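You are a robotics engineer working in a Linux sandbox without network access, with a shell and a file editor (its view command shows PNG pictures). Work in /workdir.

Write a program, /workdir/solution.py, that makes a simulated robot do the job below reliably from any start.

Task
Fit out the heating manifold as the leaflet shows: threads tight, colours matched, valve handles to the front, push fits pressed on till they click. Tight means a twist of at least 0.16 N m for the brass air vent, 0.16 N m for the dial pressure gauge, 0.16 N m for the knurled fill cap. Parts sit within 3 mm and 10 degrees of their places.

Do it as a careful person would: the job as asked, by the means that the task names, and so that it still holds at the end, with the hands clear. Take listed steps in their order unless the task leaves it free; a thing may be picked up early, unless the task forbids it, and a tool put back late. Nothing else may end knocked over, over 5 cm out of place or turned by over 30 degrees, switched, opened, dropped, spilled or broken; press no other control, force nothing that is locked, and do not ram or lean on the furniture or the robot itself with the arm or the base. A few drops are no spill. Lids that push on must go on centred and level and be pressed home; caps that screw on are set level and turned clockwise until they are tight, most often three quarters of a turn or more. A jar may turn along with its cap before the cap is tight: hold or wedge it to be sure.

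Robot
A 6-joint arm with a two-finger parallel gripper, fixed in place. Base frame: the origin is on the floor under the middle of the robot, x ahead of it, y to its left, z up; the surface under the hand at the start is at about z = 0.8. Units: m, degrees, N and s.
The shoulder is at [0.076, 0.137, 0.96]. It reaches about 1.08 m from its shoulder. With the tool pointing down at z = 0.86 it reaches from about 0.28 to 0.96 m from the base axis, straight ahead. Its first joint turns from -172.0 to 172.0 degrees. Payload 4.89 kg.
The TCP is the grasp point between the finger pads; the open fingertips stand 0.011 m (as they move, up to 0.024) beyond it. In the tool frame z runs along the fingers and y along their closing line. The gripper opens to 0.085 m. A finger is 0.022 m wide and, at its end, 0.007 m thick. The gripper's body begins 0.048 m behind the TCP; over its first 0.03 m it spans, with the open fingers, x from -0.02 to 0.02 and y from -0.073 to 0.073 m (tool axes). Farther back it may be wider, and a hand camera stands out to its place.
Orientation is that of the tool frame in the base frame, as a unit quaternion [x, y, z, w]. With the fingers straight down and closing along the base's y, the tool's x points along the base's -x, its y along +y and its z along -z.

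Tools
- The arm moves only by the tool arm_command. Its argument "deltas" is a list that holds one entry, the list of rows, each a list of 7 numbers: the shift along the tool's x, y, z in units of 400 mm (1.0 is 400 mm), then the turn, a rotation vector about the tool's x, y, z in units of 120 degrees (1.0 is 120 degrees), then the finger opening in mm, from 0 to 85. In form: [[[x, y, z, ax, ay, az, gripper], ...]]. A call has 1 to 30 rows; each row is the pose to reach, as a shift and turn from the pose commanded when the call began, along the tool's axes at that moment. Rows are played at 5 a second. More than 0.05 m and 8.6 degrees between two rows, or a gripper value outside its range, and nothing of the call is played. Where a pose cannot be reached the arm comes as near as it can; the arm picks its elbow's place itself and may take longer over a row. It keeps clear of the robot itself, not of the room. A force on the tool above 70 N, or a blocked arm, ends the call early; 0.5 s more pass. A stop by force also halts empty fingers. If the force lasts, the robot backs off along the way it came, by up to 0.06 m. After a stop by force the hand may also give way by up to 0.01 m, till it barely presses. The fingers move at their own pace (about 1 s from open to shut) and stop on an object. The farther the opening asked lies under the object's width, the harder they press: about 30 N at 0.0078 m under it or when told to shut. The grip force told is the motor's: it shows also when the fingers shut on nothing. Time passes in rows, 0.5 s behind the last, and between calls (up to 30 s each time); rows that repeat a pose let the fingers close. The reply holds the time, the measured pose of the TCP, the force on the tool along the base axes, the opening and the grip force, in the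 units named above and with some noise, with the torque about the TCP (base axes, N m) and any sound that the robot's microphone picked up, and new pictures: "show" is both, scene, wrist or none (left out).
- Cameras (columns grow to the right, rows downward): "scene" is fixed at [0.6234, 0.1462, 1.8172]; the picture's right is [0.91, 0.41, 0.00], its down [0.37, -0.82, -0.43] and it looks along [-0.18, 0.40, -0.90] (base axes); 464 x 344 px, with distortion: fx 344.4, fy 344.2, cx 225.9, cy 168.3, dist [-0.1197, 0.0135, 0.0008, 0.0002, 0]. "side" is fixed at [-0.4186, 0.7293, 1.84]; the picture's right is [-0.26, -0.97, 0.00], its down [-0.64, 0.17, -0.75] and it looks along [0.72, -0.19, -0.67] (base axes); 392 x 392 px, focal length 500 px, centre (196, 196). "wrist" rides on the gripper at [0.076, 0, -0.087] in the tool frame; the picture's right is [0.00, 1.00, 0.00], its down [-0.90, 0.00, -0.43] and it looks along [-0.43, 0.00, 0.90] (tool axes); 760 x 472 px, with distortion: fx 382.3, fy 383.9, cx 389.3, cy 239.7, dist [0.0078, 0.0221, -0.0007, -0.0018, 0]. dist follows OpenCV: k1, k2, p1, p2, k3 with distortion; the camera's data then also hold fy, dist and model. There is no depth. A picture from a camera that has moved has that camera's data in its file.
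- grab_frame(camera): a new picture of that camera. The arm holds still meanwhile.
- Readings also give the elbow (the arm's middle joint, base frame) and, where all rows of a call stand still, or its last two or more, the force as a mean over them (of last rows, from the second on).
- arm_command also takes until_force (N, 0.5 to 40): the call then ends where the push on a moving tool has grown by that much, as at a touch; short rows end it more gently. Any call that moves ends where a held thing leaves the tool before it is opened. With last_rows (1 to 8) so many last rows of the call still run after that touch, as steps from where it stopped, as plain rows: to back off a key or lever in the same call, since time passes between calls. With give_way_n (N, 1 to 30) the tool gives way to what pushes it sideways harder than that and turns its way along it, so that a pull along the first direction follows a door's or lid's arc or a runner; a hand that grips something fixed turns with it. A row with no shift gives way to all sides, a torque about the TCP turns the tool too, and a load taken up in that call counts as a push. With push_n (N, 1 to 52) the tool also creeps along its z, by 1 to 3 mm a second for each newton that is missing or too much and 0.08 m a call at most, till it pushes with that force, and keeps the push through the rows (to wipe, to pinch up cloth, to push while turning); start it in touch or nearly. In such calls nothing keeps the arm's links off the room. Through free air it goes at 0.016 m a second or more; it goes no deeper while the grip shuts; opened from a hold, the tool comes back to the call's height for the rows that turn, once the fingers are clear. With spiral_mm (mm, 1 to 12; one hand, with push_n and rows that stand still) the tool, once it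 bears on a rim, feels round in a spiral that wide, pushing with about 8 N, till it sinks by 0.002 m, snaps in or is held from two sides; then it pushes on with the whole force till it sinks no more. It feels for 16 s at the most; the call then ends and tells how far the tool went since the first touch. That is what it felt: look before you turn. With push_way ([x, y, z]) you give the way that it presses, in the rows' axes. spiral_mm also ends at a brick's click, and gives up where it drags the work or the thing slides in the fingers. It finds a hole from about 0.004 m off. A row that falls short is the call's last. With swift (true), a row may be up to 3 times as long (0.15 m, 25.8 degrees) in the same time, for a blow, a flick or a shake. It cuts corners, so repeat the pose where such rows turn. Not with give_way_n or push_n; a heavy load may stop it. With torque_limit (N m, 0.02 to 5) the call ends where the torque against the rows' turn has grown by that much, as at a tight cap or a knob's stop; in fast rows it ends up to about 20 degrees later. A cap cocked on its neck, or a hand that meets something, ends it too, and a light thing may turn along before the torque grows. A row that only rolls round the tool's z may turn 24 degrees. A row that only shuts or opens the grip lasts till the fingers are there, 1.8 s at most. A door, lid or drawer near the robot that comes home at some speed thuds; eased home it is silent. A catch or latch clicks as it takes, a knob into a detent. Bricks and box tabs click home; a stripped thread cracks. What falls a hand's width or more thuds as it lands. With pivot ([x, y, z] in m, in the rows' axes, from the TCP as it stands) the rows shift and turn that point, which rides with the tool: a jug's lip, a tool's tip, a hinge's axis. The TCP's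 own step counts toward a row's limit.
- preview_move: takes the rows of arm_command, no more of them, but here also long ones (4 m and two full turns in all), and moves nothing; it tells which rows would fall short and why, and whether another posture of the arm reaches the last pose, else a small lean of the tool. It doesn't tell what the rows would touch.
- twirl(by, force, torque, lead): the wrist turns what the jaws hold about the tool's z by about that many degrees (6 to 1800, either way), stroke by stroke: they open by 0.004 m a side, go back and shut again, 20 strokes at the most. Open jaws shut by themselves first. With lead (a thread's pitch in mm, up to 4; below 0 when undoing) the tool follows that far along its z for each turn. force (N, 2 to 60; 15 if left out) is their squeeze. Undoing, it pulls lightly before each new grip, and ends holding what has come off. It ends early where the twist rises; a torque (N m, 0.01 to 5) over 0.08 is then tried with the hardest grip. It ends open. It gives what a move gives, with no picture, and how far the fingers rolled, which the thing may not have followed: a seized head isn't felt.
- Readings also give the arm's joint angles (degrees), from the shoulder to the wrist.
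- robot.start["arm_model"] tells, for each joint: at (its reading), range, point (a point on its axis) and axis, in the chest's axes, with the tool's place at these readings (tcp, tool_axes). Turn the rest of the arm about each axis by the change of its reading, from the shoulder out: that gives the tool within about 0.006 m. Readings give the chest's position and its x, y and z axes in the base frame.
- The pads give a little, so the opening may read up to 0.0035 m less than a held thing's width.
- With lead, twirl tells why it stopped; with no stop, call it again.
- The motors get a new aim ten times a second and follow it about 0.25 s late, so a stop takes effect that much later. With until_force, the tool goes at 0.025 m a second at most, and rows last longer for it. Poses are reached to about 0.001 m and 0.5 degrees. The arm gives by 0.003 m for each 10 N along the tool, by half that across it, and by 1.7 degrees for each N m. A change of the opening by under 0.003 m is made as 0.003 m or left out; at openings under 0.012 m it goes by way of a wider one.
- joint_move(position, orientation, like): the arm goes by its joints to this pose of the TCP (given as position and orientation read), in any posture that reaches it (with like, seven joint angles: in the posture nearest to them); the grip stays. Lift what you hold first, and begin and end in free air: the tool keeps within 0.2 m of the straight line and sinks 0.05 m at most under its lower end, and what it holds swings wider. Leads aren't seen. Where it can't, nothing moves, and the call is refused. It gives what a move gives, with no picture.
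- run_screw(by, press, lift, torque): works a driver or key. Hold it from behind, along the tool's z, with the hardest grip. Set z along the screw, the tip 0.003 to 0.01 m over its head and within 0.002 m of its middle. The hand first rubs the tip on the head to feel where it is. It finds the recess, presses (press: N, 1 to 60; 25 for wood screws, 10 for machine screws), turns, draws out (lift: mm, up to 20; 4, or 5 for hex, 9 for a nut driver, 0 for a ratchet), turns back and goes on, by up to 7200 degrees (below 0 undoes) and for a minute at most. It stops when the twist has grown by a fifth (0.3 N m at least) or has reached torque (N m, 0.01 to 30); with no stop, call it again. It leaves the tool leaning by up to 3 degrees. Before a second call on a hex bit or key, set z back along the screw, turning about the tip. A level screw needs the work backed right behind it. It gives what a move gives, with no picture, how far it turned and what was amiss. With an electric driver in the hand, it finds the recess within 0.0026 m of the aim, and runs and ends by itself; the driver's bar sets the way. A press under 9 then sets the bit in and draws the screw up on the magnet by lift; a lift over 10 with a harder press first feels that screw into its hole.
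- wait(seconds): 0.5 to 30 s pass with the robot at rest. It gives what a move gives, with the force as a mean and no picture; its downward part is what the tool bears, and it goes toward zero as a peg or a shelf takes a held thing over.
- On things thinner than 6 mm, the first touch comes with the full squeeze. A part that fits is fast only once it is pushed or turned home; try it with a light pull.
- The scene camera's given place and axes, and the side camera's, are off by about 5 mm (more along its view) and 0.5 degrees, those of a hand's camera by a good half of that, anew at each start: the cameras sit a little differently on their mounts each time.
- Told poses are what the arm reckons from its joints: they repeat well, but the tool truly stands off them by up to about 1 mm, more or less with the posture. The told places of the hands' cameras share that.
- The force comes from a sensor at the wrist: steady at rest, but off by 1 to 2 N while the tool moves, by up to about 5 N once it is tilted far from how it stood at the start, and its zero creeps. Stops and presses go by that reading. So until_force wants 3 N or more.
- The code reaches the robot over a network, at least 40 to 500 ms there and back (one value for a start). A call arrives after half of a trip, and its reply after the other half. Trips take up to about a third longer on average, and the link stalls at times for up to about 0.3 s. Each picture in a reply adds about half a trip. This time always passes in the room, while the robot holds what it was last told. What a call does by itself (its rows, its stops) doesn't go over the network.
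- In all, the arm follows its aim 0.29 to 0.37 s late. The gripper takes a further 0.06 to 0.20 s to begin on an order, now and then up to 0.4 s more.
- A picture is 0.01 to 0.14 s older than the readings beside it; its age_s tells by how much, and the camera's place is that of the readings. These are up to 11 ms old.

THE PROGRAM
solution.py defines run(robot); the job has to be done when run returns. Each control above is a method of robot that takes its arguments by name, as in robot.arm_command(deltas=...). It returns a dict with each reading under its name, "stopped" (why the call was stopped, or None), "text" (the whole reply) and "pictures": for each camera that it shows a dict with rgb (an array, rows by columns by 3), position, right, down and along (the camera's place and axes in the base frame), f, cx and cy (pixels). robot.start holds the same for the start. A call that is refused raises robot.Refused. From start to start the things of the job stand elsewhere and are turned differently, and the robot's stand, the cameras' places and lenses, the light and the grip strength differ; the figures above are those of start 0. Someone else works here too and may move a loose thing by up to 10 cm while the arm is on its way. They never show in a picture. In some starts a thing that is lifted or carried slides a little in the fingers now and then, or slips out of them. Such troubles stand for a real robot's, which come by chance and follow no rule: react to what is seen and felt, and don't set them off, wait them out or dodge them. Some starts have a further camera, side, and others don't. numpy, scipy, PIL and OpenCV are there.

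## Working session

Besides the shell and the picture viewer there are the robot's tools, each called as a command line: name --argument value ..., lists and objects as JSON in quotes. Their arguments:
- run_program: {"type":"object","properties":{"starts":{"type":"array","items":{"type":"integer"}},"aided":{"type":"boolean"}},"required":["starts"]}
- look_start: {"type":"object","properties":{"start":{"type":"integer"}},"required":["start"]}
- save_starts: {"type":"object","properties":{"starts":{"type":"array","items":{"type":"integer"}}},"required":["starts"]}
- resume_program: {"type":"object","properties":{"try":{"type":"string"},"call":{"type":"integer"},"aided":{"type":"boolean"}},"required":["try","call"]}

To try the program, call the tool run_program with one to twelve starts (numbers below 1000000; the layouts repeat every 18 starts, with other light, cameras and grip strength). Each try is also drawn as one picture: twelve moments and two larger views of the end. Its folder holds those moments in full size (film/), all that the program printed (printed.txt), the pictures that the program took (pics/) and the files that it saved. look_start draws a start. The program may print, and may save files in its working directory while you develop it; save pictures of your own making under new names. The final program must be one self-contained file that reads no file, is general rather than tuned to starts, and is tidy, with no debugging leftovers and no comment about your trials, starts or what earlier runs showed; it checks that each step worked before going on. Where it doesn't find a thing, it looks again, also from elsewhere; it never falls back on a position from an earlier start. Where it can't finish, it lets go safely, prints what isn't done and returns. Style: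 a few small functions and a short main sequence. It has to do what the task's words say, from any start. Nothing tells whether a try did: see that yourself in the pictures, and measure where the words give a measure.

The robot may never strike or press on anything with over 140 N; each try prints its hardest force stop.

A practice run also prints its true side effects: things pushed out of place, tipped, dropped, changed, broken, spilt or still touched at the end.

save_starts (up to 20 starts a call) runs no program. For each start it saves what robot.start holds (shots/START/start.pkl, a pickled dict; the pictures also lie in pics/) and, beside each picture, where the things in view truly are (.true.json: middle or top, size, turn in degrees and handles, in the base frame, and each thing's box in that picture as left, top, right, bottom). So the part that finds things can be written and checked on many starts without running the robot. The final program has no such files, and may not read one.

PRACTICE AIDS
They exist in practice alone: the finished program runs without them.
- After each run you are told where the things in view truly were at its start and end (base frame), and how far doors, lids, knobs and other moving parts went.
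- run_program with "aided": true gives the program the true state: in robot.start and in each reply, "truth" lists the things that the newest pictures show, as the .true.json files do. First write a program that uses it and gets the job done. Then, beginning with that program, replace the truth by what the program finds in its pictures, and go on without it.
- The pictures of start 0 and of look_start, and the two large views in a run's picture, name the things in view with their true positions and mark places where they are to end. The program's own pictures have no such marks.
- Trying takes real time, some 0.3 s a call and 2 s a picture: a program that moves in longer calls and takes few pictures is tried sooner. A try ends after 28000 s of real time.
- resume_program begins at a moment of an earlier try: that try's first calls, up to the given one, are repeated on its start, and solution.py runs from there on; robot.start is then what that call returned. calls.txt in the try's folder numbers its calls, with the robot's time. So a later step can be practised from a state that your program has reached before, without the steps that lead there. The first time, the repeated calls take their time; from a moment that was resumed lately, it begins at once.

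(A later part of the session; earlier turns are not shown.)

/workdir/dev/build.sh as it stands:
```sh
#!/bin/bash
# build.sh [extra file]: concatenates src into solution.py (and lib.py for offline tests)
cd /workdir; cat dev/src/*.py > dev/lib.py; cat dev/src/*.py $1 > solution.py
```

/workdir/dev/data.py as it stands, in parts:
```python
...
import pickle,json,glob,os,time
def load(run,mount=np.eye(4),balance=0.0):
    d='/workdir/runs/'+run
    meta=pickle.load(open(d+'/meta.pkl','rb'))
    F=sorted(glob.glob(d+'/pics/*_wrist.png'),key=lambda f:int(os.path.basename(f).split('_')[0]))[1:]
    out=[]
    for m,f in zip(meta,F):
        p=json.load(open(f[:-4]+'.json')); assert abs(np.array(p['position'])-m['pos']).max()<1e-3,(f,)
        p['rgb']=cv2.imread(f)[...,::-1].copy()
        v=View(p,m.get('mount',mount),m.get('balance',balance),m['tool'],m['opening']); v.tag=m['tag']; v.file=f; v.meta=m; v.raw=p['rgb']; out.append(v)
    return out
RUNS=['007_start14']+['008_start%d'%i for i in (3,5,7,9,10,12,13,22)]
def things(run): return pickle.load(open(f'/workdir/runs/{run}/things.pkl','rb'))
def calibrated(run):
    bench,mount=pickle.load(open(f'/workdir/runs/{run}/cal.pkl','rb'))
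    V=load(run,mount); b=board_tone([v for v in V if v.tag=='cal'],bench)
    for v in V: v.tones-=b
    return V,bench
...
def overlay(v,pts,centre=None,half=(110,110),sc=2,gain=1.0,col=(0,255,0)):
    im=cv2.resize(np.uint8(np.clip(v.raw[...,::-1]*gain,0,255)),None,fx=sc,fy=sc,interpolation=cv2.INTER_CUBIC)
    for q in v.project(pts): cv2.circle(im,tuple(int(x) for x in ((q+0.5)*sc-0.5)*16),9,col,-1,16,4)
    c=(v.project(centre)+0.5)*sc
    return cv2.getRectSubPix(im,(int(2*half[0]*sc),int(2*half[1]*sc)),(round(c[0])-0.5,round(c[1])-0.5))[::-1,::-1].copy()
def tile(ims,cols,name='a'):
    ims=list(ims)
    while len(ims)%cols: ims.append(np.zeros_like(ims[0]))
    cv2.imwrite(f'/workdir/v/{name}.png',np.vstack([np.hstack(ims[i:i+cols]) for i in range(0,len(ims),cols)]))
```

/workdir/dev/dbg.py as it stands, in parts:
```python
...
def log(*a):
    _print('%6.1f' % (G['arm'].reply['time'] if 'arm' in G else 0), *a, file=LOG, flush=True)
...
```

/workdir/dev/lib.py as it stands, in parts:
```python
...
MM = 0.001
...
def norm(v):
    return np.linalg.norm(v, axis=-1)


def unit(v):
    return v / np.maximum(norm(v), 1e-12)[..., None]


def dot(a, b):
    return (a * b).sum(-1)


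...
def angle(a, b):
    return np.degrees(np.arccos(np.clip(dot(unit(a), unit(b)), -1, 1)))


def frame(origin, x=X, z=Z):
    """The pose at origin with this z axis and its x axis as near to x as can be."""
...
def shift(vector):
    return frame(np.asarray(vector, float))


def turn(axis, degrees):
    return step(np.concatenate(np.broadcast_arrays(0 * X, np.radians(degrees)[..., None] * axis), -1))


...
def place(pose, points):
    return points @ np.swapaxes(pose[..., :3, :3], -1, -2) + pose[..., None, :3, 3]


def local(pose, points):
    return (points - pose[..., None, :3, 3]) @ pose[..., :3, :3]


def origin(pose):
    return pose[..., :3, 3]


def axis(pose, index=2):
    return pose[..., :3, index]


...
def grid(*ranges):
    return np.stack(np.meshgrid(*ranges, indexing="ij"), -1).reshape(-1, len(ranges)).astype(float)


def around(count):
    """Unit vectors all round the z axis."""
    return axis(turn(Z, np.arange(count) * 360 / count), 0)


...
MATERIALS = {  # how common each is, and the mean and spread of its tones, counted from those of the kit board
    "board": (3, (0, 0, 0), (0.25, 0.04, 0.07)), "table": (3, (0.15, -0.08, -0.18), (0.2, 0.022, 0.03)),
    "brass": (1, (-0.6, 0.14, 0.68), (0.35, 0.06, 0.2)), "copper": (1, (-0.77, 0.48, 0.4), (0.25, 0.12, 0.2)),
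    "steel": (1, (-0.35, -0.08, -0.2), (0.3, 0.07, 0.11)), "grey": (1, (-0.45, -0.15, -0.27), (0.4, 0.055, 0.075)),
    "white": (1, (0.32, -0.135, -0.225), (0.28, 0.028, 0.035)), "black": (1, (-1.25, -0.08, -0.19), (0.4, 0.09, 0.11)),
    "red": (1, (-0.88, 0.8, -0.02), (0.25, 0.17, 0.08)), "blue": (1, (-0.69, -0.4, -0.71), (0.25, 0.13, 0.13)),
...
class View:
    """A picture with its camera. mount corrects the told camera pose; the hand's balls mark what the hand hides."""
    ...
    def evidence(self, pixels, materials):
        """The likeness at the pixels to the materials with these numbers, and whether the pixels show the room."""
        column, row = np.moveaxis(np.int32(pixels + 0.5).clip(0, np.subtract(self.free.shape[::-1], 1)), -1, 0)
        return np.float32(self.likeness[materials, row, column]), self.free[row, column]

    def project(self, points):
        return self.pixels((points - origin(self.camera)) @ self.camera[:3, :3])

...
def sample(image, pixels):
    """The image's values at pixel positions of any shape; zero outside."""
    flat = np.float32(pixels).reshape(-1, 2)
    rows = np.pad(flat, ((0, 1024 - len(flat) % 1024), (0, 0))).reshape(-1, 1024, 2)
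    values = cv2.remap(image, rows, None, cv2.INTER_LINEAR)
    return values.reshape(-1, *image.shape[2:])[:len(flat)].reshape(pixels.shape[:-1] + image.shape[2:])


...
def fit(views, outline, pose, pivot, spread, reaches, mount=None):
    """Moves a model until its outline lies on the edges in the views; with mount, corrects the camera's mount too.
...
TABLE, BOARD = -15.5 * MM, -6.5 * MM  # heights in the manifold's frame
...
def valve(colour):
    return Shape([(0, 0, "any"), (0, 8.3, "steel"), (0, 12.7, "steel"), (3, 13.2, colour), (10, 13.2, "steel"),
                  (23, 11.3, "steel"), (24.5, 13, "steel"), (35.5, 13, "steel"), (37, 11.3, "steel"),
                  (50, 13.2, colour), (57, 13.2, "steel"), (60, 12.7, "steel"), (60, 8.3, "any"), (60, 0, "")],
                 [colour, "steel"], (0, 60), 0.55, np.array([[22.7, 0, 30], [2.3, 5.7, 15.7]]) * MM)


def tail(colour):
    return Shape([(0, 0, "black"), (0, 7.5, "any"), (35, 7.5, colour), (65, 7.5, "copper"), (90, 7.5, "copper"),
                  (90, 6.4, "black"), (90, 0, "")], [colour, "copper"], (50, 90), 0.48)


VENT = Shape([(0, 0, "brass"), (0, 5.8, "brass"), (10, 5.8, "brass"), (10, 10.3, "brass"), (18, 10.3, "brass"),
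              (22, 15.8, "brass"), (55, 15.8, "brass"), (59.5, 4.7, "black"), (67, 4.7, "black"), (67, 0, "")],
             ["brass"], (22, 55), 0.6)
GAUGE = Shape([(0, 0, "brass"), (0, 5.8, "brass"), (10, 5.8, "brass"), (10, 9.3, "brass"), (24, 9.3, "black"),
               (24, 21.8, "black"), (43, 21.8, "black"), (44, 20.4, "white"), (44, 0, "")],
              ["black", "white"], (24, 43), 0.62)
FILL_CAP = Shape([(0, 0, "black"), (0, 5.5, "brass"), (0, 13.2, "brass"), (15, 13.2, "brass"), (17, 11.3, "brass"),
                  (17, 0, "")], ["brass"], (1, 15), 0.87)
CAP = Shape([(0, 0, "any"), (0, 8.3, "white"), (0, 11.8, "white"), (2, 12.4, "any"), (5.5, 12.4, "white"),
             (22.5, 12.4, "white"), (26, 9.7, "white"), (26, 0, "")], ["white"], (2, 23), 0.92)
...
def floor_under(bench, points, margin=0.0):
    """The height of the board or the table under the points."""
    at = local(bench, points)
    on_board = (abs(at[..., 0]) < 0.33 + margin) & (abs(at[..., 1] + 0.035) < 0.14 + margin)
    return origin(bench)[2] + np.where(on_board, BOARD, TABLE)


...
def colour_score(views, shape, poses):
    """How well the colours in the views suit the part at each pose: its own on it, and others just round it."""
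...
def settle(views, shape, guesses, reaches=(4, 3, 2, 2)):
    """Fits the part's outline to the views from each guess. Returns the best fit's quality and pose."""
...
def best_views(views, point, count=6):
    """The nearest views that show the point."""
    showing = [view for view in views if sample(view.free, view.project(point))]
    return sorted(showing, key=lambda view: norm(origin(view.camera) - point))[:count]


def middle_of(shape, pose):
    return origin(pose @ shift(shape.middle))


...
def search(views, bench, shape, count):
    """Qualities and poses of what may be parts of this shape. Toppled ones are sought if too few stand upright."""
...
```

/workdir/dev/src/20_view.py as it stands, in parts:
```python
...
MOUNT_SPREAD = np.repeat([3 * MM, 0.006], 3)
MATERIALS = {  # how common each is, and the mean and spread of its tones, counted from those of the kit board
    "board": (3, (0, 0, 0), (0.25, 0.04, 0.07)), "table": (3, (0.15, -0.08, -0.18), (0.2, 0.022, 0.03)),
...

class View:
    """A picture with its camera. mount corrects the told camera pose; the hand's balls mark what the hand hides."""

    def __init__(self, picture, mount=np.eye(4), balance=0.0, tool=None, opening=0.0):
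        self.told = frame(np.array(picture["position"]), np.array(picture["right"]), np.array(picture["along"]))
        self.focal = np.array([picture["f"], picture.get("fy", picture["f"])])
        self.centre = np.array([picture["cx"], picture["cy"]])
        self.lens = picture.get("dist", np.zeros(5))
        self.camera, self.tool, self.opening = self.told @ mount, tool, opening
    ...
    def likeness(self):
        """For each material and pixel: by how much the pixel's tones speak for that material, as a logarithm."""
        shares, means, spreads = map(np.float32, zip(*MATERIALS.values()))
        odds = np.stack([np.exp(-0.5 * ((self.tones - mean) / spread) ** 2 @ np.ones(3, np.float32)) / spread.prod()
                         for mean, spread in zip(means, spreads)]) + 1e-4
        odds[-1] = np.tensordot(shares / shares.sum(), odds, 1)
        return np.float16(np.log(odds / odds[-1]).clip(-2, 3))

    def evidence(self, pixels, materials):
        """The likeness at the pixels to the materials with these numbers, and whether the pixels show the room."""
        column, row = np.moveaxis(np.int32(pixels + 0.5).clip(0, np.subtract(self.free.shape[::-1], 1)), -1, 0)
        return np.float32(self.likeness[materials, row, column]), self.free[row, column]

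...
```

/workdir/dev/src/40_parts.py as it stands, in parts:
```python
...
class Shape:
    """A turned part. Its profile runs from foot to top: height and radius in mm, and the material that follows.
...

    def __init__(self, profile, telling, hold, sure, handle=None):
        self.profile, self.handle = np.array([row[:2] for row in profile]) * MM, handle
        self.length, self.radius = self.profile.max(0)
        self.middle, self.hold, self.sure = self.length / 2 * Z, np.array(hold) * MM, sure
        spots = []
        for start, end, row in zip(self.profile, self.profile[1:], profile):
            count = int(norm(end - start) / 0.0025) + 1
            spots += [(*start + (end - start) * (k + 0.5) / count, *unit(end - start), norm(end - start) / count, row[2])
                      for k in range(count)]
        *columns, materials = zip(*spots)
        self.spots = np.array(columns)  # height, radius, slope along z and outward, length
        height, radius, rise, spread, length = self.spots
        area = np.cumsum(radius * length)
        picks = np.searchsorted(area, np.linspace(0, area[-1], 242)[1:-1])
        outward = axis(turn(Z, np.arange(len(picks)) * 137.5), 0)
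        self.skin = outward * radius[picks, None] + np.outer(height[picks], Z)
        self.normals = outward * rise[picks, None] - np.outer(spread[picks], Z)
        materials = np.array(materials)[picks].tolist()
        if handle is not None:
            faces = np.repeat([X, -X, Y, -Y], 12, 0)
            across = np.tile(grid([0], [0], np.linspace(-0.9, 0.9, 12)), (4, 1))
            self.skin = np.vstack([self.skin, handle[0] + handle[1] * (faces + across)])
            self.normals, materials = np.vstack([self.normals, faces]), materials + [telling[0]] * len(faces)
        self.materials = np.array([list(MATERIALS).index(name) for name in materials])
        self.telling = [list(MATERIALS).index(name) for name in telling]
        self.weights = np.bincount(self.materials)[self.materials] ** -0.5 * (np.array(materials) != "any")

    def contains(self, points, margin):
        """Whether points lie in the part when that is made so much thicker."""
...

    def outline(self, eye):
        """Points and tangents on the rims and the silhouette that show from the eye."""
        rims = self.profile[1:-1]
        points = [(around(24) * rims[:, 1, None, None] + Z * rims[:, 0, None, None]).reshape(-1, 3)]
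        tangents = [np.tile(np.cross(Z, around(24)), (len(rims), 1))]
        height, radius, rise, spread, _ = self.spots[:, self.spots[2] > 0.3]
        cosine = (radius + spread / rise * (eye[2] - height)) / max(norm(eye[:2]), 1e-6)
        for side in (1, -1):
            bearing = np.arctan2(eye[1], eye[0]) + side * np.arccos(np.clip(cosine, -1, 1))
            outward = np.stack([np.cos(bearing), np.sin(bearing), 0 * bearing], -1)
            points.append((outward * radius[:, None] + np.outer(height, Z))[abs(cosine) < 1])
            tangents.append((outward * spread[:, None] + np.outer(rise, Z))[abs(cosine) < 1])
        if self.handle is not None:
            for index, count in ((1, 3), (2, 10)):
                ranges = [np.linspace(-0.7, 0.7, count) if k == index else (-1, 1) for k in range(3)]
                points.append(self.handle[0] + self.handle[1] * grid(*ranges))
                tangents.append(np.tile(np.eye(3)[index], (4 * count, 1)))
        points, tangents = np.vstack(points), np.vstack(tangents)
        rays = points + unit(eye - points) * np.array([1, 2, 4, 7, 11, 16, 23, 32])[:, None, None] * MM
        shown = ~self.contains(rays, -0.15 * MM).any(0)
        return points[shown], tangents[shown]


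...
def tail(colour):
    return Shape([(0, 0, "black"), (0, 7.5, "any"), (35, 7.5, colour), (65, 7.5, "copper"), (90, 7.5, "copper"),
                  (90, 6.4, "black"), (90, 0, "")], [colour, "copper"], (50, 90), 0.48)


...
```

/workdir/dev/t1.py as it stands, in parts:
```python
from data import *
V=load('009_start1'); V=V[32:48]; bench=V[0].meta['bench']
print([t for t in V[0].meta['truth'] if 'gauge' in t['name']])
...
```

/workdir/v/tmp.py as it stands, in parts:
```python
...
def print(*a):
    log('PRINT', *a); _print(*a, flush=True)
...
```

```bash
cd /workdir/dev
python - <<'E'
p='data.py'; s=open(p).read()
s=s.replace("for i in (3,5,7,9,10,12,13,22)]","for i in (3,5,7,9,10,12,13,22)]+['012_start%d'%i for i in (36,38,39,28,34,31,32,42,41,53)]")
s=s.replace("v=View(p,m.get('mount',mount),m.get('balance',balance),m['tool'],m['opening']); v.tag=m['tag'];","v=View(p,m.get('mount',mount) if mount is None else mount,m.get('balance',balance) if mount is None else balance,m['tool'],m['opening']); v.tag=m['tag'].replace('find_manifold','cal');")
s=s.replace("def load(run,mount=np.eye(4),balance=0.0):","def load(run,mount=None,balance=0.0):")
open(p,'w').write(s)
E
cat > inst.py <<'E'
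# instances with truth-based start poses, fitted on close-ups
from data import *
import sys
def shape_of(n):
    c=n.split()[0]
    return VENT if 'vent' in n else GAUGE if 'gauge' in n else FILL_CAP if 'fill' in n else CAP if 'cap' in n else valve(c) if 'valve' in n else tail(c) if 'tail' in n else None
def close_views(V,t):
    c=np.array(t['centre'])
    return [v for v in V if v.tag==t['name'] and norm(v.project(c)-v.centre)<40]
def one(run):
        out={}
        V,bench=calibrated(run)
        for t in things(run)[1]:
            S=shape_of(t['name'])
            if S is None: continue
            c=np.array(t['centre']); cv=close_views(V,t)
            if any(k[1]==t['name'] and norm(c-k[2])<0.01 for k in out): continue
            sv=sorted([v for v in V if v.tag in('survey','cal') and sample(v.free,v.project(c))],key=lambda v:norm(origin(v.camera)-c))[:4]
            mid=np.array([0.006 if S.handle is not None else 0,0,S.length/2])
            if t['tilt']==0: H=[frame(c,-axis(bench,1))@shift(-mid)]
            else:
                H=[shift(c)@turn(Z,a)@turn(Y,t['tilt'])@turn(Z,r)@shift(-mid) for a in range(0,360,15) for r in ((90,-90) if S.handle is not None else (0,))]
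            sp=np.array([.005,.005,.005,.2,.2,.3 if S.handle is not None else 1e-9])
            R=[fit(cv+sv[:2],S.outline,h,h@shift(S.middle),sp,[5,4,3]) for h in H]
            p=max(R,key=lambda r:r[2])[0]
            p,_,s=fit(cv+sv,S.outline,p,p@shift(S.middle),sp,[3,3,2,2])
            e=(place(p,mid[None])[0]-c)*1e3
            if norm(e)>2.5 or abs(angle(axis(p),Z)-t['tilt'])>4: print(run,t['name'],len(cv),t['tilt'],'sup %.2f'%s,'tilt %.1f'%angle(axis(p),Z),e,flush=True)
            out[run,t['name'],tuple(c)]=(p,t)
        return out
if __name__=='__main__':
    from multiprocessing import Pool
    out=pickle.load(open('inst.pkl','rb'))
    for o in Pool(2).imap(one,RUNS[9:]): out.update(o)
    pickle.dump(out,open('inst.pkl','wb'))
E
time OMP_NUM_THREADS=1 python inst.py
```

```text
012_start38 white push fit cap 2 0 sup 0.61 tilt 1.3 [ 0.458 -1.861  2.144]
012_start39 knurled fill cap 2 0 sup 0.55 tilt 1.8 [-0.061  0.701  2.723]
real	0m19.521s
user	0m33.138s
sys	0m1.084s
```

```bash
cd /workdir/dev; cat > t2.py <<'E'
from data import *
from inst import shape_of
I=pickle.load(open('inst.pkl','rb')); names=list(MATERIALS)
D=[]
for run in RUNS:
    V,bench=calibrated(run); 
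    raw=[v for v in V if v.tag!='cal']
    for (r,n,c),(p,t) in I.items():
        if r!=run: continue
        S=shape_of(n); pts=place(p,S.skin); nr=S.normals@p[:3,:3].T
        for vi,v in enumerate(best_views(raw,np.array(c),8)):
            f=-dot(unit(pts-origin(v.camera)),nr); px=v.project(pts)
            ok=(f>0.45)&(sample(v.free,px)>0)&(pts[:,2]>floor_under(bench,pts)+0.002)
            T=sample(v.tones,px)
            # local floor tone round the part
            ring=np.array(c)+around(24)*0.05; ring[:,2]=floor_under(bench,ring)
            for m,tt,nz in zip(S.materials[ok],T[ok],nr[ok,2]): D.append((RUNS.index(run),n.split()[-1] if 'fill' not in n else 'fill',names[m],vi,*tt,nz))
    for nm,pts in (('board',place(bench,grid(np.linspace(-0.32,0.32,33),np.linspace(-0.17,-0.07,11),[BOARD]))),('table',place(bench,grid(np.linspace(-0.4,0.4,33),np.linspace(-0.33,-0.2,11),[TABLE])))):
        for vi,v in enumerate(raw[::3]):
            px=v.project(pts); ok=sample(v.free,px)>0
            for tt in sample(v.tones,px)[ok][::5]: D.append((RUNS.index(run),nm,nm,vi,*tt,1))
pickle.dump(D,open('tones.pkl','wb'))
E
OMP_NUM_THREADS=1 python t2.py; cat > t3.py <<'E'
from data import *
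D=pickle.load(open('tones.pkl','rb'))
R=np.array([d[0] for d in D]); K=np.array([d[1]+':'+d[2] for d in D]); T=np.array([d[4:7] for d in D])
from collections import Counter
keys=[k for k,c in Counter(K).items() if c>300 and 'any' not in k]
W,H=360,300; ims=[]
cols=cv2.applyColorMap(np.uint8(np.arange(19)*255/18)[:,None],cv2.COLORMAP_HSV)[:,0]
for k in sorted(keys):
    m=K==k; med=np.array([np.median(T[m&(R==r)],0) for r in range(19) if (m&(R==r)).any()])
    mad=1.48*np.median(abs(T[m]-np.median(T[m],0)),0)
    print('%-14s n=%6d med'%(k,m.sum()),np.median(T[m],0),'mad',mad,'run-sd',med.std(0),'corr12 %.2f'%np.corrcoef(T[m][:,1],T[m][:,2])[0,1],'model',MATERIALS[k.split(':')[1]][1:])
E
python t3.py
```

```text
board:board    n=  9380 med [-0.006 -0.     0.001] mad [0.211 0.033 0.068] run-sd [0.021 0.002 0.006] corr12 0.80 model ((0, 0, 0), (0.25, 0.04, 0.07))
cap:white      n= 21615 med [ 0.253 -0.128 -0.217] mad [0.2   0.023 0.032] run-sd [0.049 0.006 0.009] corr12 0.66 model ((0.32, -0.135, -0.225), (0.28, 0.028, 0.035))
fill:brass     n=  9491 med [-0.648  0.141  0.703] mad [0.228 0.048 0.156] run-sd [0.075 0.021 0.054] corr12 0.87 model ((-0.6, 0.14, 0.68), (0.35, 0.06, 0.2))
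gauge:black    n=  2558 med [-1.071 -0.093 -0.213] mad [0.329 0.065 0.093] run-sd [0.208 0.036 0.056] corr12 0.87 model ((-1.25, -0.08, -0.19), (0.4, 0.09, 0.11))
gauge:brass    n=   927 med [-1.004  0.075  0.33 ] mad [0.378 0.124 0.592] run-sd [0.209 0.062 0.292] corr12 0.92 model ((-0.6, 0.14, 0.68), (0.35, 0.06, 0.2))
gauge:white    n=  4671 med [ 0.397 -0.149 -0.242] mad [0.169 0.02  0.023] run-sd [0.078 0.015 0.025] corr12 0.48 model ((0.32, -0.135, -0.225), (0.28, 0.028, 0.035))
table:table    n=  4706 med [ 0.179 -0.081 -0.188] mad [0.179 0.021 0.026] run-sd [0.034 0.004 0.006] corr12 0.79 model ((0.15, -0.08, -0.18), (0.2, 0.022, 0.03))
tail:black     n=  2277 med [-2.187  0.435 -0.173] mad [0.341 0.305 0.165] run-sd [0.187 0.071 0.064] corr12 0.29 model ((-1.25, -0.08, -0.19), (0.4, 0.09, 0.11))
tail:blue      n=   887 med [-0.852 -0.425 -0.713] mad [0.156 0.063 0.044] run-sd [0.101 0.03  0.025] corr12 0.88 model ((-0.69, -0.4, -0.71), (0.25, 0.13, 0.13))
tail:copper    n=  5026 med [-0.866  0.477  0.419] mad [0.19  0.092 0.247] run-sd [0.045 0.012 0.032] corr12 0.71 model ((-0.77, 0.48, 0.4), (0.25, 0.12, 0.2))
tail:red       n=  2084 med [-1.008  0.834  0.03 ] mad [0.167 0.08  0.062] run-sd [0.067 0.022 0.018] corr12 -0.17 model ((-0.88, 0.8, -0.02), (0.25, 0.17, 0.08))
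tail:yellow    n=  1244 med [-0.839  0.1    1.202] mad [0.157 0.024 0.212] run-sd [0.064 0.012 0.06 ] corr12 -0.34 model ((-0.59, 0.085, 1.15), (0.25, 0.04, 0.25))
valve:blue     n=  2818 med [-0.84  -0.393 -0.712] mad [0.222 0.163 0.124] run-sd [0.091 0.047 0.032] corr12 0.91 model ((-0.69, -0.4, -0.71), (0.25, 0.13, 0.13))
valve:red      n=  1833 med [-0.996  0.759 -0.041] mad [0.349 0.178 0.072] run-sd [0.196 0.062 0.043] corr12 0.41 model ((-0.88, 0.8, -0.02), (0.25, 0.17, 0.08))
valve:steel    n= 15748 med [-0.369 -0.098 -0.218] mad [0.388 0.098 0.139] run-sd [0.073 0.018 0.03 ] corr12 0.55 model ((-0.35, -0.08, -0.2), (0.3, 0.07, 0.11))
valve:yellow   n=  1103 med [-0.587  0.08   1.048] mad [0.361 0.04  0.321] run-sd [0.157 0.02  0.169] corr12 0.75 model ((-0.59, 0.085, 1.15), (0.25, 0.04, 0.25))
vent:black     n=   517 med [-0.999 -0.077 -0.195] mad [0.324 0.081 0.119] run-sd [0.128 0.038 0.057] corr12 0.89 model ((-1.25, -0.08, -0.19), (0.4, 0.09, 0.11))
vent:brass     n=  8782 med [-0.661  0.138  0.685] mad [0.276 0.057 0.175] run-sd [0.087 0.016 0.046] corr12 0.84 model ((-0.6, 0.14, 0.68), (0.35, 0.06, 0.2))
```

```bash
cd /workdir/dev; cat > t3.py <<'E'
from data import *
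D=pickle.load(open('tones.pkl','rb'))
R=np.array([d[0] for d in D]); K=np.array([d[1]+':'+d[2] for d in D]); T=np.array([d[4:7] for d in D])
V=load('009_start1')[32:48]; c=np.array([0.459,0.477,0.826]); near=best_views(V,c)
q,p=settle(near,GAUGE,[shift(c)@turn(Z,120)@turn(Y,57)@shift(-GAUGE.middle)])
pts=place(p,GAUGE.skin[GAUGE.materials==list(MATERIALS).index('white')])
G=np.vstack([sample(v.tones,v.project(pts)) for v in near]); print(np.median(G,0))
def plot(a,b,ra,rb,sets):
    im=np.full((700,700,3),255,np.uint8)
    for pts,col in sets:
        pts=pts[np.random.permutation(len(pts))[:1500]]
        for t in pts: cv2.circle(im,(int((t[a]-ra[0])/(ra[1]-ra[0])*700),int(700-(t[b]-rb[0])/(rb[1]-rb[0])*700)),1,col,-1)
    for x in np.arange(-3,3,0.1 if ra[1]-ra[0]<1.5 else 0.5): cv2.putText(im,'%.1f'%x,(int((x-ra[0])/(ra[1]-ra[0])*700)-10,695),0,0.35,(0,0,0))
    for y in np.arange(-3,3,0.1 if rb[1]-rb[0]<1.5 else 0.5): cv2.putText(im,'%.1f'%y,(0,int(700-(y-rb[0])/(rb[1]-rb[0])*700)),0,0.35,(0,0,0))
    return im
S=[(T[K=='valve:steel'],(200,200,200)),(T[K=='gauge:black'],(0,0,0)),(T[K=='board:board'],(0,160,255)),(T[K=='table:table'],(0,180,0)),(T[K=='cap:white'],(255,0,0)),(T[K=='gauge:white'],(255,200,0)),(G,(0,0,255))]
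tile([plot(2,1,(-0.5,0.3),(-0.3,0.15),S),plot(2,0,(-0.5,0.3),(-2,1),S)],2)
E
python t3.py
```

```text
[ 0.088 -0.098 -0.174]
```

View /workdir/v/a.png

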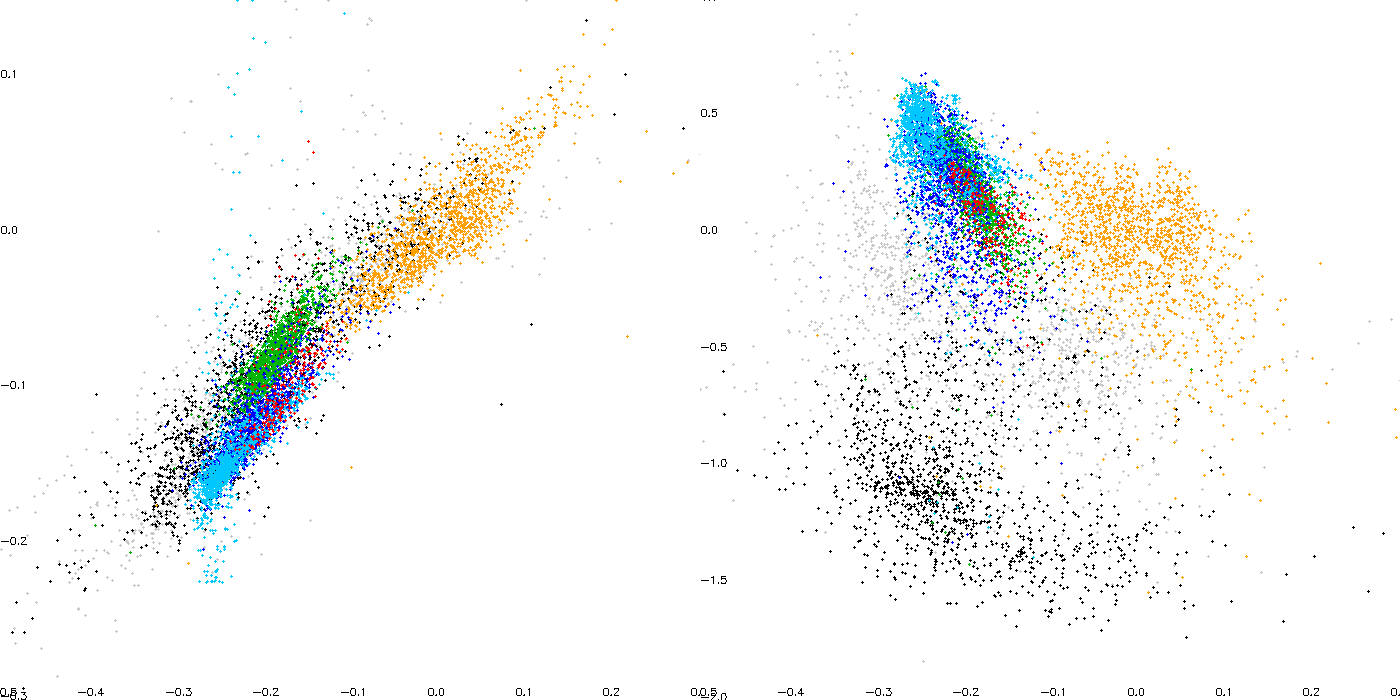

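```bash
cd /workdir/dev; cat > t3.py <<'E'
from data import *
D=pickle.load(open('tones.pkl','rb'))
K=np.array([d[1]+':'+d[2] for d in D]); M=np.array([d[2] for d in D]); T=np.array([d[4:7] for d in D])
def tfit(x,nu=6):
    mu=np.median(x,0); C=np.diag((1.48*np.median(abs(x-mu),0))**2)
    for _ in range(40):
        d=((x-mu)@np.linalg.inv(C)*(x-mu)).sum(1); w=(nu+3)/(nu+d)
        mu=w@x/w.sum(); C=((x-mu).T*w)@(x-mu)/w.sum()
    return mu,C
for name,m in [(k,M==k) for k in 'board table brass copper steel white red blue yellow'.split()]+[('black',(M=='black')&(K!='tail:black')),('hole',K=='tail:black')]:
    mu,C=tfit(T[m]); s=C[1,2]/C[2,2]
    print('%-7s'%name,'mean',mu,'spread',np.sqrt([C[0,0],C[1,1]-s*C[1,2],C[2,2]]),'slope %.2f'%s,'corr bright-warm %.2f'%(C[0,2]/np.sqrt(C[0,0]*C[2,2])))
E
python t3.py; grep -n '"grey"' src/*.py | cut -c1-80
```

```text
board   mean [-0.017 -0.001 -0.003] spread [0.201 0.015 0.059] slope 0.46 corr bright-warm -0.45
table   mean [ 0.185 -0.08  -0.187] spread [0.148 0.01  0.024] slope 0.68 corr bright-warm -0.74
brass   mean [-0.636  0.141  0.704] spread [0.28  0.032 0.179] slope 0.29 corr bright-warm -0.54
copper  mean [-0.853  0.456  0.413] spread [0.189 0.065 0.2  ] slope 0.50 corr bright-warm -0.58
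steel   mean [-0.279 -0.095 -0.21 ] spread [0.33  0.047 0.138] slope 0.54 corr bright-warm -0.20
white   mean [ 0.268 -0.131 -0.219] spread [0.203 0.012 0.03 ] slope 0.65 corr bright-warm -0.59
red     mean [-1.002  0.803  0.003] spread [0.227 0.129 0.081] slope 0.17 corr bright-warm -0.45
blue    mean [-0.842 -0.406 -0.702] spread [0.176 0.044 0.101] slope 1.04 corr bright-warm -0.00
yellow  mean [-0.729  0.094  1.156] spread [0.24  0.032 0.249] slope 0.03 corr bright-warm -0.27
black   mean [-1.026 -0.093 -0.204] spread [0.311 0.026 0.098] slope 0.51 corr bright-warm -0.18
hole    mean [-2.087  0.441 -0.159] spread [0.434 0.231 0.149] slope 0.48 corr bright-warm 0.64
src/20_view.py:10:    "steel": (1, (-0.35, -0.08, -0.2), (0.3, 0.07, 0.11)), "gr
```

```bash
cd /workdir/dev; python - <<'E'
p='src/20_view.py'; s=open(p).read()
a=s.index('MATERIALS = {'); b=s.index('class View:')
s=s[:a]+'''MATERIALS = {  # how common; mean and spread of the tones, counted from the kit board's; how redness goes with warmth
    "board": (3, (0, 0, 0), (0.22, 0.017, 0.06), 0.46),
    "table": (3, (0.16, -0.08, -0.185), (0.18, 0.011, 0.027), 0.68),
    "brass": (1, (-0.63, 0.14, 0.7), (0.3, 0.035, 0.19), 0.29),
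    "copper": (1, (-0.83, 0.46, 0.41), (0.21, 0.07, 0.2), 0.5),
    "steel": (1, (-0.35, -0.095, -0.21), (0.32, 0.04, 0.12), 0.54),
    "white": (1, (0.27, -0.13, -0.217), (0.24, 0.013, 0.036), 0.65),
    "black": (1, (-1.15, -0.09, -0.2), (0.35, 0.033, 0.1), 0.51),
    "red": (1, (-0.98, 0.8, 0), (0.24, 0.14, 0.085), 0.17),
    "blue": (1, (-0.82, -0.41, -0.7), (0.2, 0.05, 0.11), 1.0),
    "yellow": (1, (-0.7, 0.09, 1.15), (0.25, 0.034, 0.25), 0.0),
    "any": (3, (-0.5, 0.05, 0), (0.8, 0.25, 0.5), 0.4)}


'''+s[b:]
a=s.index('        shares, means, spreads = map'); b=s.index('    def evidence')
s=s[:a]+'''        odds, shares = [], np.float32([material[0] for material in MATERIALS.values()])
        for _, mean, spread, slope in MATERIALS.values():
            off = (self.tones - np.float32(mean)) @ np.float32([[1, 0, 0], [0, 1, 0], [0, -slope, 1]] / np.array(spread))
            odds.append((1 + off ** 2 @ np.full(3, 0.1, np.float32)) ** -6.5 / float(np.prod(spread)))
        odds[-1] = np.tensordot(shares / shares.sum(), odds, 1)
        return np.int8(np.log(np.clip(odds / odds[-1], 0.14, 20)) * 40)

'''+s[b:]
s=s.replace("return np.float32(self.likeness[materials, row, column]), self.free[row, column]","return self.likeness[materials, row, column] / np.float32(40), self.free[row, column]")
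s=s.replace("speak for that material, as a logarithm.","speak for that material, as 40 times a logarithm.")
open(p,'w').write(s)
p='src/40_parts.py'; s=open(p).read()
s=s.replace("def __init__(self, profile, telling, hold, sure, handle=None):\n        self.profile, self.handle = np.array([row[:2] for row in profile]) * MM, handle",
 "def __init__(self, profile, telling, hold, sure, handle=None, sunk=-1.0):\n        self.profile, self.handle, self.sunk = np.array([row[:2] for row in profile]) * MM, handle, sunk")
s=s.replace('''    def outline(self, eye):
        """Points and tangents on the rims and the silhouette that show from the eye."""''','''    def outline(self, eye, whole=False):
        """Points and tangents on the rims and the silhouette that show from the eye."""''')
s=s.replace("shown = ~self.contains(rays, -0.15 * MM).any(0)","shown = ~self.contains(rays, -0.15 * MM).any(0) & ((points[:, 2] > self.sunk) | whole)")
s=s.replace('''(90, 6.4, "black"), (90, 0, "")], [colour, "copper"], (50, 90), 0.48)''','''(90, 6.4, "any"), (90, 0, "")], [colour, "copper"], (50, 90), 0.48, sunk=0.037)''')
s=s.replace('''return Shape([(0, 0, "black"), (0, 7.5, "any"), (35''','''return Shape([(0, 0, "any"), (0, 7.5, "any"), (35''')
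open(p,'w').write(s)
E
./build.sh dbg.py 2>/dev/null; cd /workdir; dev/build.sh dev/dbg.py; cd dev; cat > t4.py <<'E'
from data import *
from inst import shape_of
V,bench=calibrated('012_start36'); v=[v for v in V if v.tag=='survey'][5]; t=time.time(); L=v.likeness; print(time.time()-t)
names=list(MATERIALS)
g=lambda a: cv2.resize(cv2.cvtColor(np.uint8(np.clip((a/40+2)*50,0,255)),cv2.COLOR_GRAY2BGR)[::-1,::-1],None,fx=.6,fy=.6,interpolation=cv2.INTER_AREA)
ims=[cv2.resize(v.raw[::-1,::-1,::-1],None,fx=.6,fy=.6),g(L[:2].max(0)),g(L[names.index('white')])]
v=load('009_start1')[35]; L=v.likeness
ims+=[cv2.resize(v.raw[::-1,::-1,::-1],None,fx=.6,fy=.6),g(L[:2].max(0)),g(L[names.index('white')])]
V,bench=calibrated('012_start28'); v=[v for v in V if v.tag=='survey'][5]; L=v.likeness
ims+=[cv2.resize(v.raw[::-1,::-1,::-1],None,fx=.6,fy=.6),g(L[:2].max(0)),g(L[names.index('white')])]
tile(ims,3)
E
OMP_NUM_THREADS=1 python t4.py
```

```text
0.08889007568359375
```

View /workdir/v/a.png

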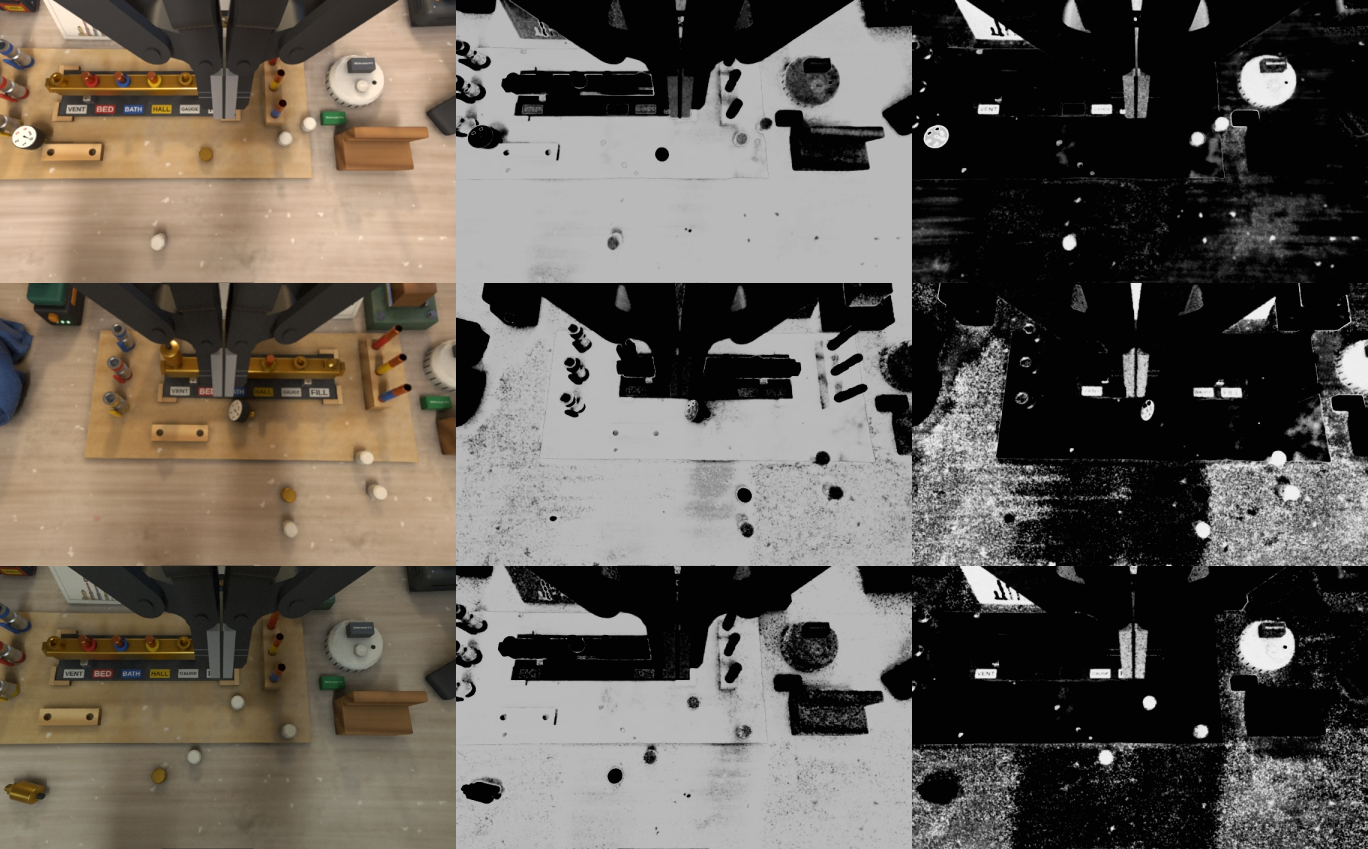

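```bash
cd /workdir/dev; cat > bench1.py <<'E'
# candidates (true and false) from the survey views of all data sets, with features
from data import *
import lib
from inst import shape_of
I=pickle.load(open('inst.pkl','rb'))
def feats(views,shape,pose):
    sup=fit(views,shape.outline,pose,pose,[1e-5]*6,[2])[2]
    out=[sup,colour_score(views,shape,pose)]
    for d in (0.003,0.007,0.014):
        a=b=0
        for v in views:
            pts=place(pose,shape.skin); nr=shape.normals@pose[:3,:3].T
            rim=abs(dot(unit(pts-origin(v.camera)),nr))<0.25
            L,free=v.evidence(v.project(pts[rim]+nr[rim]*d),np.array([[0],[1]]))
            a+=(free*(L.max(0)>0)).sum(); b+=free.sum()
        out.append(a/max(b,1))
    return out
def one(run):
    V,bench=calibrated(run); S=[v for v in V if v.tag=='survey']; rows=[]
    names=sorted({k[1] for k in I if k[0]==run})
    for n in names:
        shape=shape_of(n); T=[(p,t) for k,(p,t) in I.items() if k[0]==run and k[1]==n]
        t0=time.time(); fits=search(S,bench,shape,9); dt=time.time()-t0
        def true(pose): return any(norm(middle_of(shape,pose)-middle_of(shape,p))<0.012 for p,_ in T)
        for q,pose in fits:
            c=middle_of(shape,pose); near=best_views(S,c)
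            if near: rows.append(dict(run=run,name=n,kind='hit' if true(pose) else 'false',pose=pose,at=local(bench,c[None])[0],q=q,f=feats(near,shape,pose),
                 err=min((norm(c-middle_of(shape,p)),angle(axis(p),axis(pose))) for p,_ in T)))
        for p,t in T:
            c=middle_of(shape,p); near=best_views(S,c); q,pose=settle(near,shape,[p])
            rows.append(dict(run=run,name=n,kind='true',pose=pose,at=local(bench,c[None])[0],q=q,f=feats(near,shape,pose),tilt=t['tilt'],found=any(norm(middle_of(shape,x)-c)<0.012 for _,x in fits)))
    return rows
if __name__=='__main__':
    from multiprocessing import Pool
    rows=sum(Pool(2).map(one,RUNS,1),[]); pickle.dump(rows,open('cands.pkl','wb'))
E
OMP_NUM_THREADS=1 OPENBLAS_NUM_THREADS=1 nohup python bench1.py > ../v/bench1.log 2>&1 &
sleep 2; echo started
```

```text
started
```

```bash
cd /workdir/dev; while pgrep -f bench1.py >/dev/null; do sleep 10; done; cat ../v/bench1.log
```

```text
Still running in the background as job /tmp/bash_jobs.1000/24f60d6934a8 (pid 4527).
```

```bash
kill -- -$(cat /tmp/bash_jobs.1000/24f60d6934a8/pid); ps aux | grep "python bench1" | head -3 | cut -c1-120; cd /workdir/dev; for i in $(seq 56); do [ -f cands.pkl ] && break; sleep 10; done; ls -la cands.pkl; cat ../v/bench1.log
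```

```text
agent     4728  0.0  0.0   4320  2664 ?        S    13:12   0:00 grep python bench1
-rw-r--r-- 1 agent agent 1080504 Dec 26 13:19 cands.pkl
```

```bash
cd /workdir/dev; cat > t5.py <<'E'
from data import *
R=pickle.load(open('cands.pkl','rb'))
def grp(n): return 'fill' if 'fill' in n else n.split()[-1]
for g in 'vent gauge fill valve tail cap'.split():
    rows=[r for r in R if grp(r['name'])==g]
    T=[r for r in rows if r['kind']=='true']; F=[r for r in rows if r['kind']=='false']; H=[r for r in rows if r['kind']=='hit']
    ft,ff=np.array([r['f'] for r in T]),np.array([r['f'] for r in F])
    print('==',g,len(T),'missed',[(r['run'][4:],r['name'][:6],r['tilt']) for r in T if not r['found']],'bad hits',[(r['run'][4:],round(r['q'],2),np.round(r['err'],3).tolist()) for r in H if r['err'][0]>0.005 or 20<r['err'][1]<(160 if g=='valve' else 181)][:6])
    print('  true min',ft.min(0),'med',np.median(ft,0))
    for w in ([1,.25,0,0,0],[1,.25,0,.3,0],[1,.25,0,.5,0],[1,.35,0,.3,.2],[1,.15,0,.3,.2]):
        qt,qf=ft@w,ff@w
        print('  ',w,'true low',np.sort(qt)[:3],'med %.2f'%np.median(qt),'false high',np.sort(qf)[::-1][:4])
    w=[1,.25,0,.4,0]
    for r in sorted(F,key=lambda r:-np.dot(r['f'],w))[:3]: print('   false',r['run'][4:],r['name'][:6],np.round(r['at']*1e3),np.array(r['f']))
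    for r in sorted(T,key=lambda r:np.dot(r['f'],w))[:2]: print('   true ',r['run'][4:],r['name'][:6],np.round(r['at']*1e3),np.array(r['f']),r['tilt'])
E
python t5.py
```

```text
== vent 19 missed [] bad hits []
  true min [0.313 1.482 0.448 0.577 0.641] med [0.407 1.824 0.662 0.811 0.935]
   [1, 0.25, 0, 0, 0] true low [0.73  0.744 0.778] med 0.86 false high [0.374 0.367 0.354 0.351]
   [1, 0.25, 0, 0.3, 0] true low [0.981 0.986 0.993] med 1.10 false high [0.534 0.527 0.523 0.513]
   [1, 0.25, 0, 0.5, 0] true low [1.123 1.125 1.149] med 1.24 false high [0.701 0.698 0.697 0.678]
   [1, 0.35, 0, 0.3, 0.2] true low [1.27  1.331 1.35 ] med 1.44 false high [0.775 0.756 0.753 0.752]
   [1, 0.15, 0, 0.3, 0.2] true low [0.972 0.973 1.006] med 1.10 false high [0.68  0.666 0.661 0.656]
   false start7 brass  [ -47. -165.   24.] [0.124 0.593 0.801 0.849 0.94 ]
   false start5 brass  [  15. -158.   28.] [0.166 0.359 0.851 0.891 0.968]
   false start12 brass  [  94. -170.   22.] [0.126 0.434 0.847 0.926 0.986]
   true  start3 brass  [ -90. -310.   -0.] [0.348 1.717 0.61  0.695 0.96 ] 90
   true  start12 brass  [-320.   12.    9.] [0.427 1.482 0.564 0.65  0.643] 90
== gauge 19 missed [] bad hits []
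  true min [0.332 1.208 0.472 0.545 0.711] med [0.589 1.907 0.651 0.691 0.833]
   [1, 0.25, 0, 0, 0] true low [0.722 0.812 0.842] med 1.05 false high [0.602 0.471 0.446 0.444]
   [1, 0.25, 0, 0.3, 0] true low [0.926 1.014 1.048] med 1.24 false high [0.679 0.574 0.541 0.529]
   [1, 0.25, 0, 0.5, 0] true low [1.063 1.149 1.176] med 1.38 false high [0.731 0.715 0.642 0.592]
   [1, 0.35, 0, 0.3, 0.2] true low [1.192 1.353 1.359] med 1.60 false high [0.83  0.758 0.756 0.684]
   [1, 0.15, 0, 0.3, 0.2] true low [0.945 0.975 1.074] med 1.22 false high [0.683 0.641 0.582 0.576]
   false start5 dial p [-421.  121.   15.] [0.418 0.734 0.163 0.26  0.384]
   false start12 dial p [-59. -76.  11.] [0.132 0.589 0.83  0.872 0.793]
   false start42 dial p [-421.  121.   14.] [0.252 0.875 0.287 0.342 0.476]
   true  start39 dial p [-239. -206.    7.] [0.413 1.235 0.584 0.681 0.711] 92
   true  start3 dial p [-239. -207.    5.] [0.332 1.921 0.551 0.672 0.763] 92
== fill 19 missed [] bad hits []
  true min [0.608 1.665 0.79  0.879 0.93 ] med [0.677 2.478 0.952 0.989 0.998]
   [1, 0.25, 0, 0, 0] true low [1.113 1.139 1.167] med 1.28 false high [1.03  0.997 0.939 0.928]
   [1, 0.25, 0, 0.3, 0] true low [1.383 1.436 1.449] med 1.58 false high [1.278 1.158 1.154 1.149]
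   [1, 0.25, 0, 0.5, 0] true low [1.563 1.634 1.636] med 1.78 false high [1.466 1.355 1.348 1.324]
   [1, 0.35, 0, 0.3, 0.2] true low [1.74  1.802 1.852] med 2.02 false high [1.725 1.579 1.553 1.538]
   [1, 0.15, 0, 0.3, 0.2] true low [1.403 1.431 1.45 ] med 1.53 false high [1.216 1.167 1.131 1.104]
   false start34 knurle [-317.  -67.   10.] [0.362 2.542 0.819 0.938 0.96 ]
   false start36 knurle [-327.   23.   10.] [0.401 1.846 0.542 0.985 0.97 ]
   false start34 knurle [-312.  -48.   13.] [0.27  2.375 0.778 0.968 0.935]
   true  start14 knurle [ -48. -185.   -3.] [0.692 1.685 0.82  0.9   0.943] 27
   true  start10 knurle [  37. -236.   -7.] [0.723 1.665 0.932 0.989 0.998] 0
== valve 57 missed [('start3', 'red pu', 90), ('start41', 'red pu', 0)] bad hits [('start7', np.float64(0.33), [0.005, 2.202]), ('start9', np.float64(0.37), [0.009, 32.329]), ('start22', np.float64(0.32), [0.005, 1.673]), ('start36', np.float64(0.35), [0.006, 1.532]), ('start36', np.float64(0.34), [0.004, 24.048]), ('start28', np.float64(0.41), [0.007, 12.907])]
  true min [0.379 0.214 0.346 0.431 0.481] med [0.555 0.612 0.666 0.801 0.935]
   [1, 0.25, 0, 0, 0] true low [0.542 0.543 0.559] med 0.72 false high [0.651 0.65  0.646 0.642]
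   [1, 0.25, 0, 0.3, 0] true low [0.754 0.785 0.789] med 0.95 false high [0.799 0.792 0.774 0.769]
   [1, 0.25, 0, 0.5, 0] true low [0.884 0.918 0.944] med 1.09 false high [0.907 0.9   0.861 0.857]
   [1, 0.35, 0, 0.3, 0.2] true low [0.939 0.996 0.999] med 1.19 false high [1.095 1.089 1.046 1.038]
   [1, 0.15, 0, 0.3, 0.2] true low [0.863 0.87  0.88 ] med 1.06 false high [0.763 0.756 0.715 0.71 ]
   false start53 blue p [448.  56.   8.] [0.223 1.66  0.424 0.538 0.65 ]
   false start53 red pu [448.  56.   9.] [0.213 1.669 0.428 0.541 0.653]
   false start31 yellow [449.  56.   8.] [0.194 1.822 0.374 0.414 0.451]
   true  start39 yellow [-262.  -69.   24.] [0.485 0.296 0.538 0.65  0.778] 0
   true  start3 yellow [-262.  -69.   23.] [0.475 0.481 0.585 0.645 0.793] 0
== tail 57 missed [] bad hits []
  true min [0.285 1.405 0.419 0.599 0.665] med [0.431 1.83  0.784 0.877 0.862]
   [1, 0.25, 0, 0, 0] true low [0.698 0.73  0.753] med 0.87 false high [1.182 1.103 1.079 0.961]
   [1, 0.25, 0, 0.3, 0] true low [0.946 0.996 1.021] med 1.14 false high [1.431 1.337 1.257 1.039]
   [1, 0.25, 0, 0.5, 0] true low [1.112 1.167 1.173] med 1.31 false high [1.598 1.493 1.376 1.125]
   [1, 0.35, 0, 0.3, 0.2] true low [1.279 1.32  1.349] med 1.50 false high [1.885 1.783 1.641 1.384]
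   [1, 0.15, 0, 0.3, 0.2] true low [0.948 0.982 0.985] med 1.12 false high [1.327 1.23  1.142 1.018]
   false start42 yellow [-262.  -96.   36.] [0.485 2.788 0.695 0.831 0.872]
   false start5 yellow [-259.  -93.   34.] [0.412 2.765 0.61  0.78  0.847]
   false start5 red ba [-259.  -31.   36.] [0.456 2.492 0.385 0.596 0.672]
   true  start41 yellow [254.   1.  37.] [0.285 1.652 0.815 0.829 0.836] 0
   true  start22 yellow [256.  -0.  39.] [0.362 1.472 0.854 0.887 0.884] 0
== cap 57 missed [] bad hits []
  true min [0.432 1.587 0.531 0.604 0.709] med [0.671 2.134 0.944 0.991 0.997]
   [1, 0.25, 0, 0, 0] true low [0.915 0.98  1.036] med 1.21 false high [0.917 0.87  0.84  0.828]
   [1, 0.25, 0, 0.3, 0] true low [1.102 1.27  1.311] med 1.49 false high [1.05  1.038 1.011 0.985]
   [1, 0.25, 0, 0.5, 0] true low [1.227 1.439 1.448] med 1.68 false high [1.17  1.134 1.118 1.109]
   [1, 0.35, 0, 0.3, 0.2] true low [1.495 1.655 1.655] med 1.90 false high [1.356 1.322 1.317 1.315]
   [1, 0.15, 0, 0.3, 0.2] true low [1.109 1.251 1.264] med 1.48 false high [1.006 0.975 0.961 0.957]
   false start31 white  [-165.  138.    1.] [0.433 1.752 0.524 0.599 0.654]
   false start28 white  [202. 132.   5.] [0.473 1.777 0.315 0.402 0.507]
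   false start34 white  [189. 140.   1.] [0.403 1.702 0.536 0.611 0.668]
   true  start41 white  [ 230. -201.   -3.] [0.432 1.93  0.746 0.624 1.   ] 90
   true  start41 white  [  66. -206.   -4.] [0.491 1.954 0.866 0.967 0.947] 90
```

```bash
cd /workdir/dev; cat > t6.py <<'E'
from data import *
from inst import shape_of
R=pickle.load(open('cands.pkl','rb'))
def pick_(run,name,kind): return max([r for r in R if run==r['run'][4:] and r['name'].startswith(name) and r['kind']==kind],key=lambda r:r['q'])
ims=[]
for r in [pick_('start42','yellow band','false'),pick_('start39','yellow push','true'),pick_('start41','red push','true'),pick_('start34','knurled','false')]:
    V,bench=calibrated(r['run']); S=shape_of(r['name']); p=r['pose']; c=middle_of(S,p)
    near=best_views([v for v in V if v.tag=='survey'],c)
    print(len(near),axis(p)@bench[:3,:3])
    row=[overlay(v,place(p,S.outline(local(p,origin(v.camera)[None])[0])[0]),c,(40,40),3,1.2) for v in near]
    ims+=row+[0*row[0]]*(6-len(row))
tile(ims,6)
E
python t6.py
```

```text
6 [-0.009  0.338 -0.941]
6 [-0.006 -0.018  1.   ]
6 [ 0.007 -0.018  1.   ]
6 [-0.276 -0.954  0.116]
```

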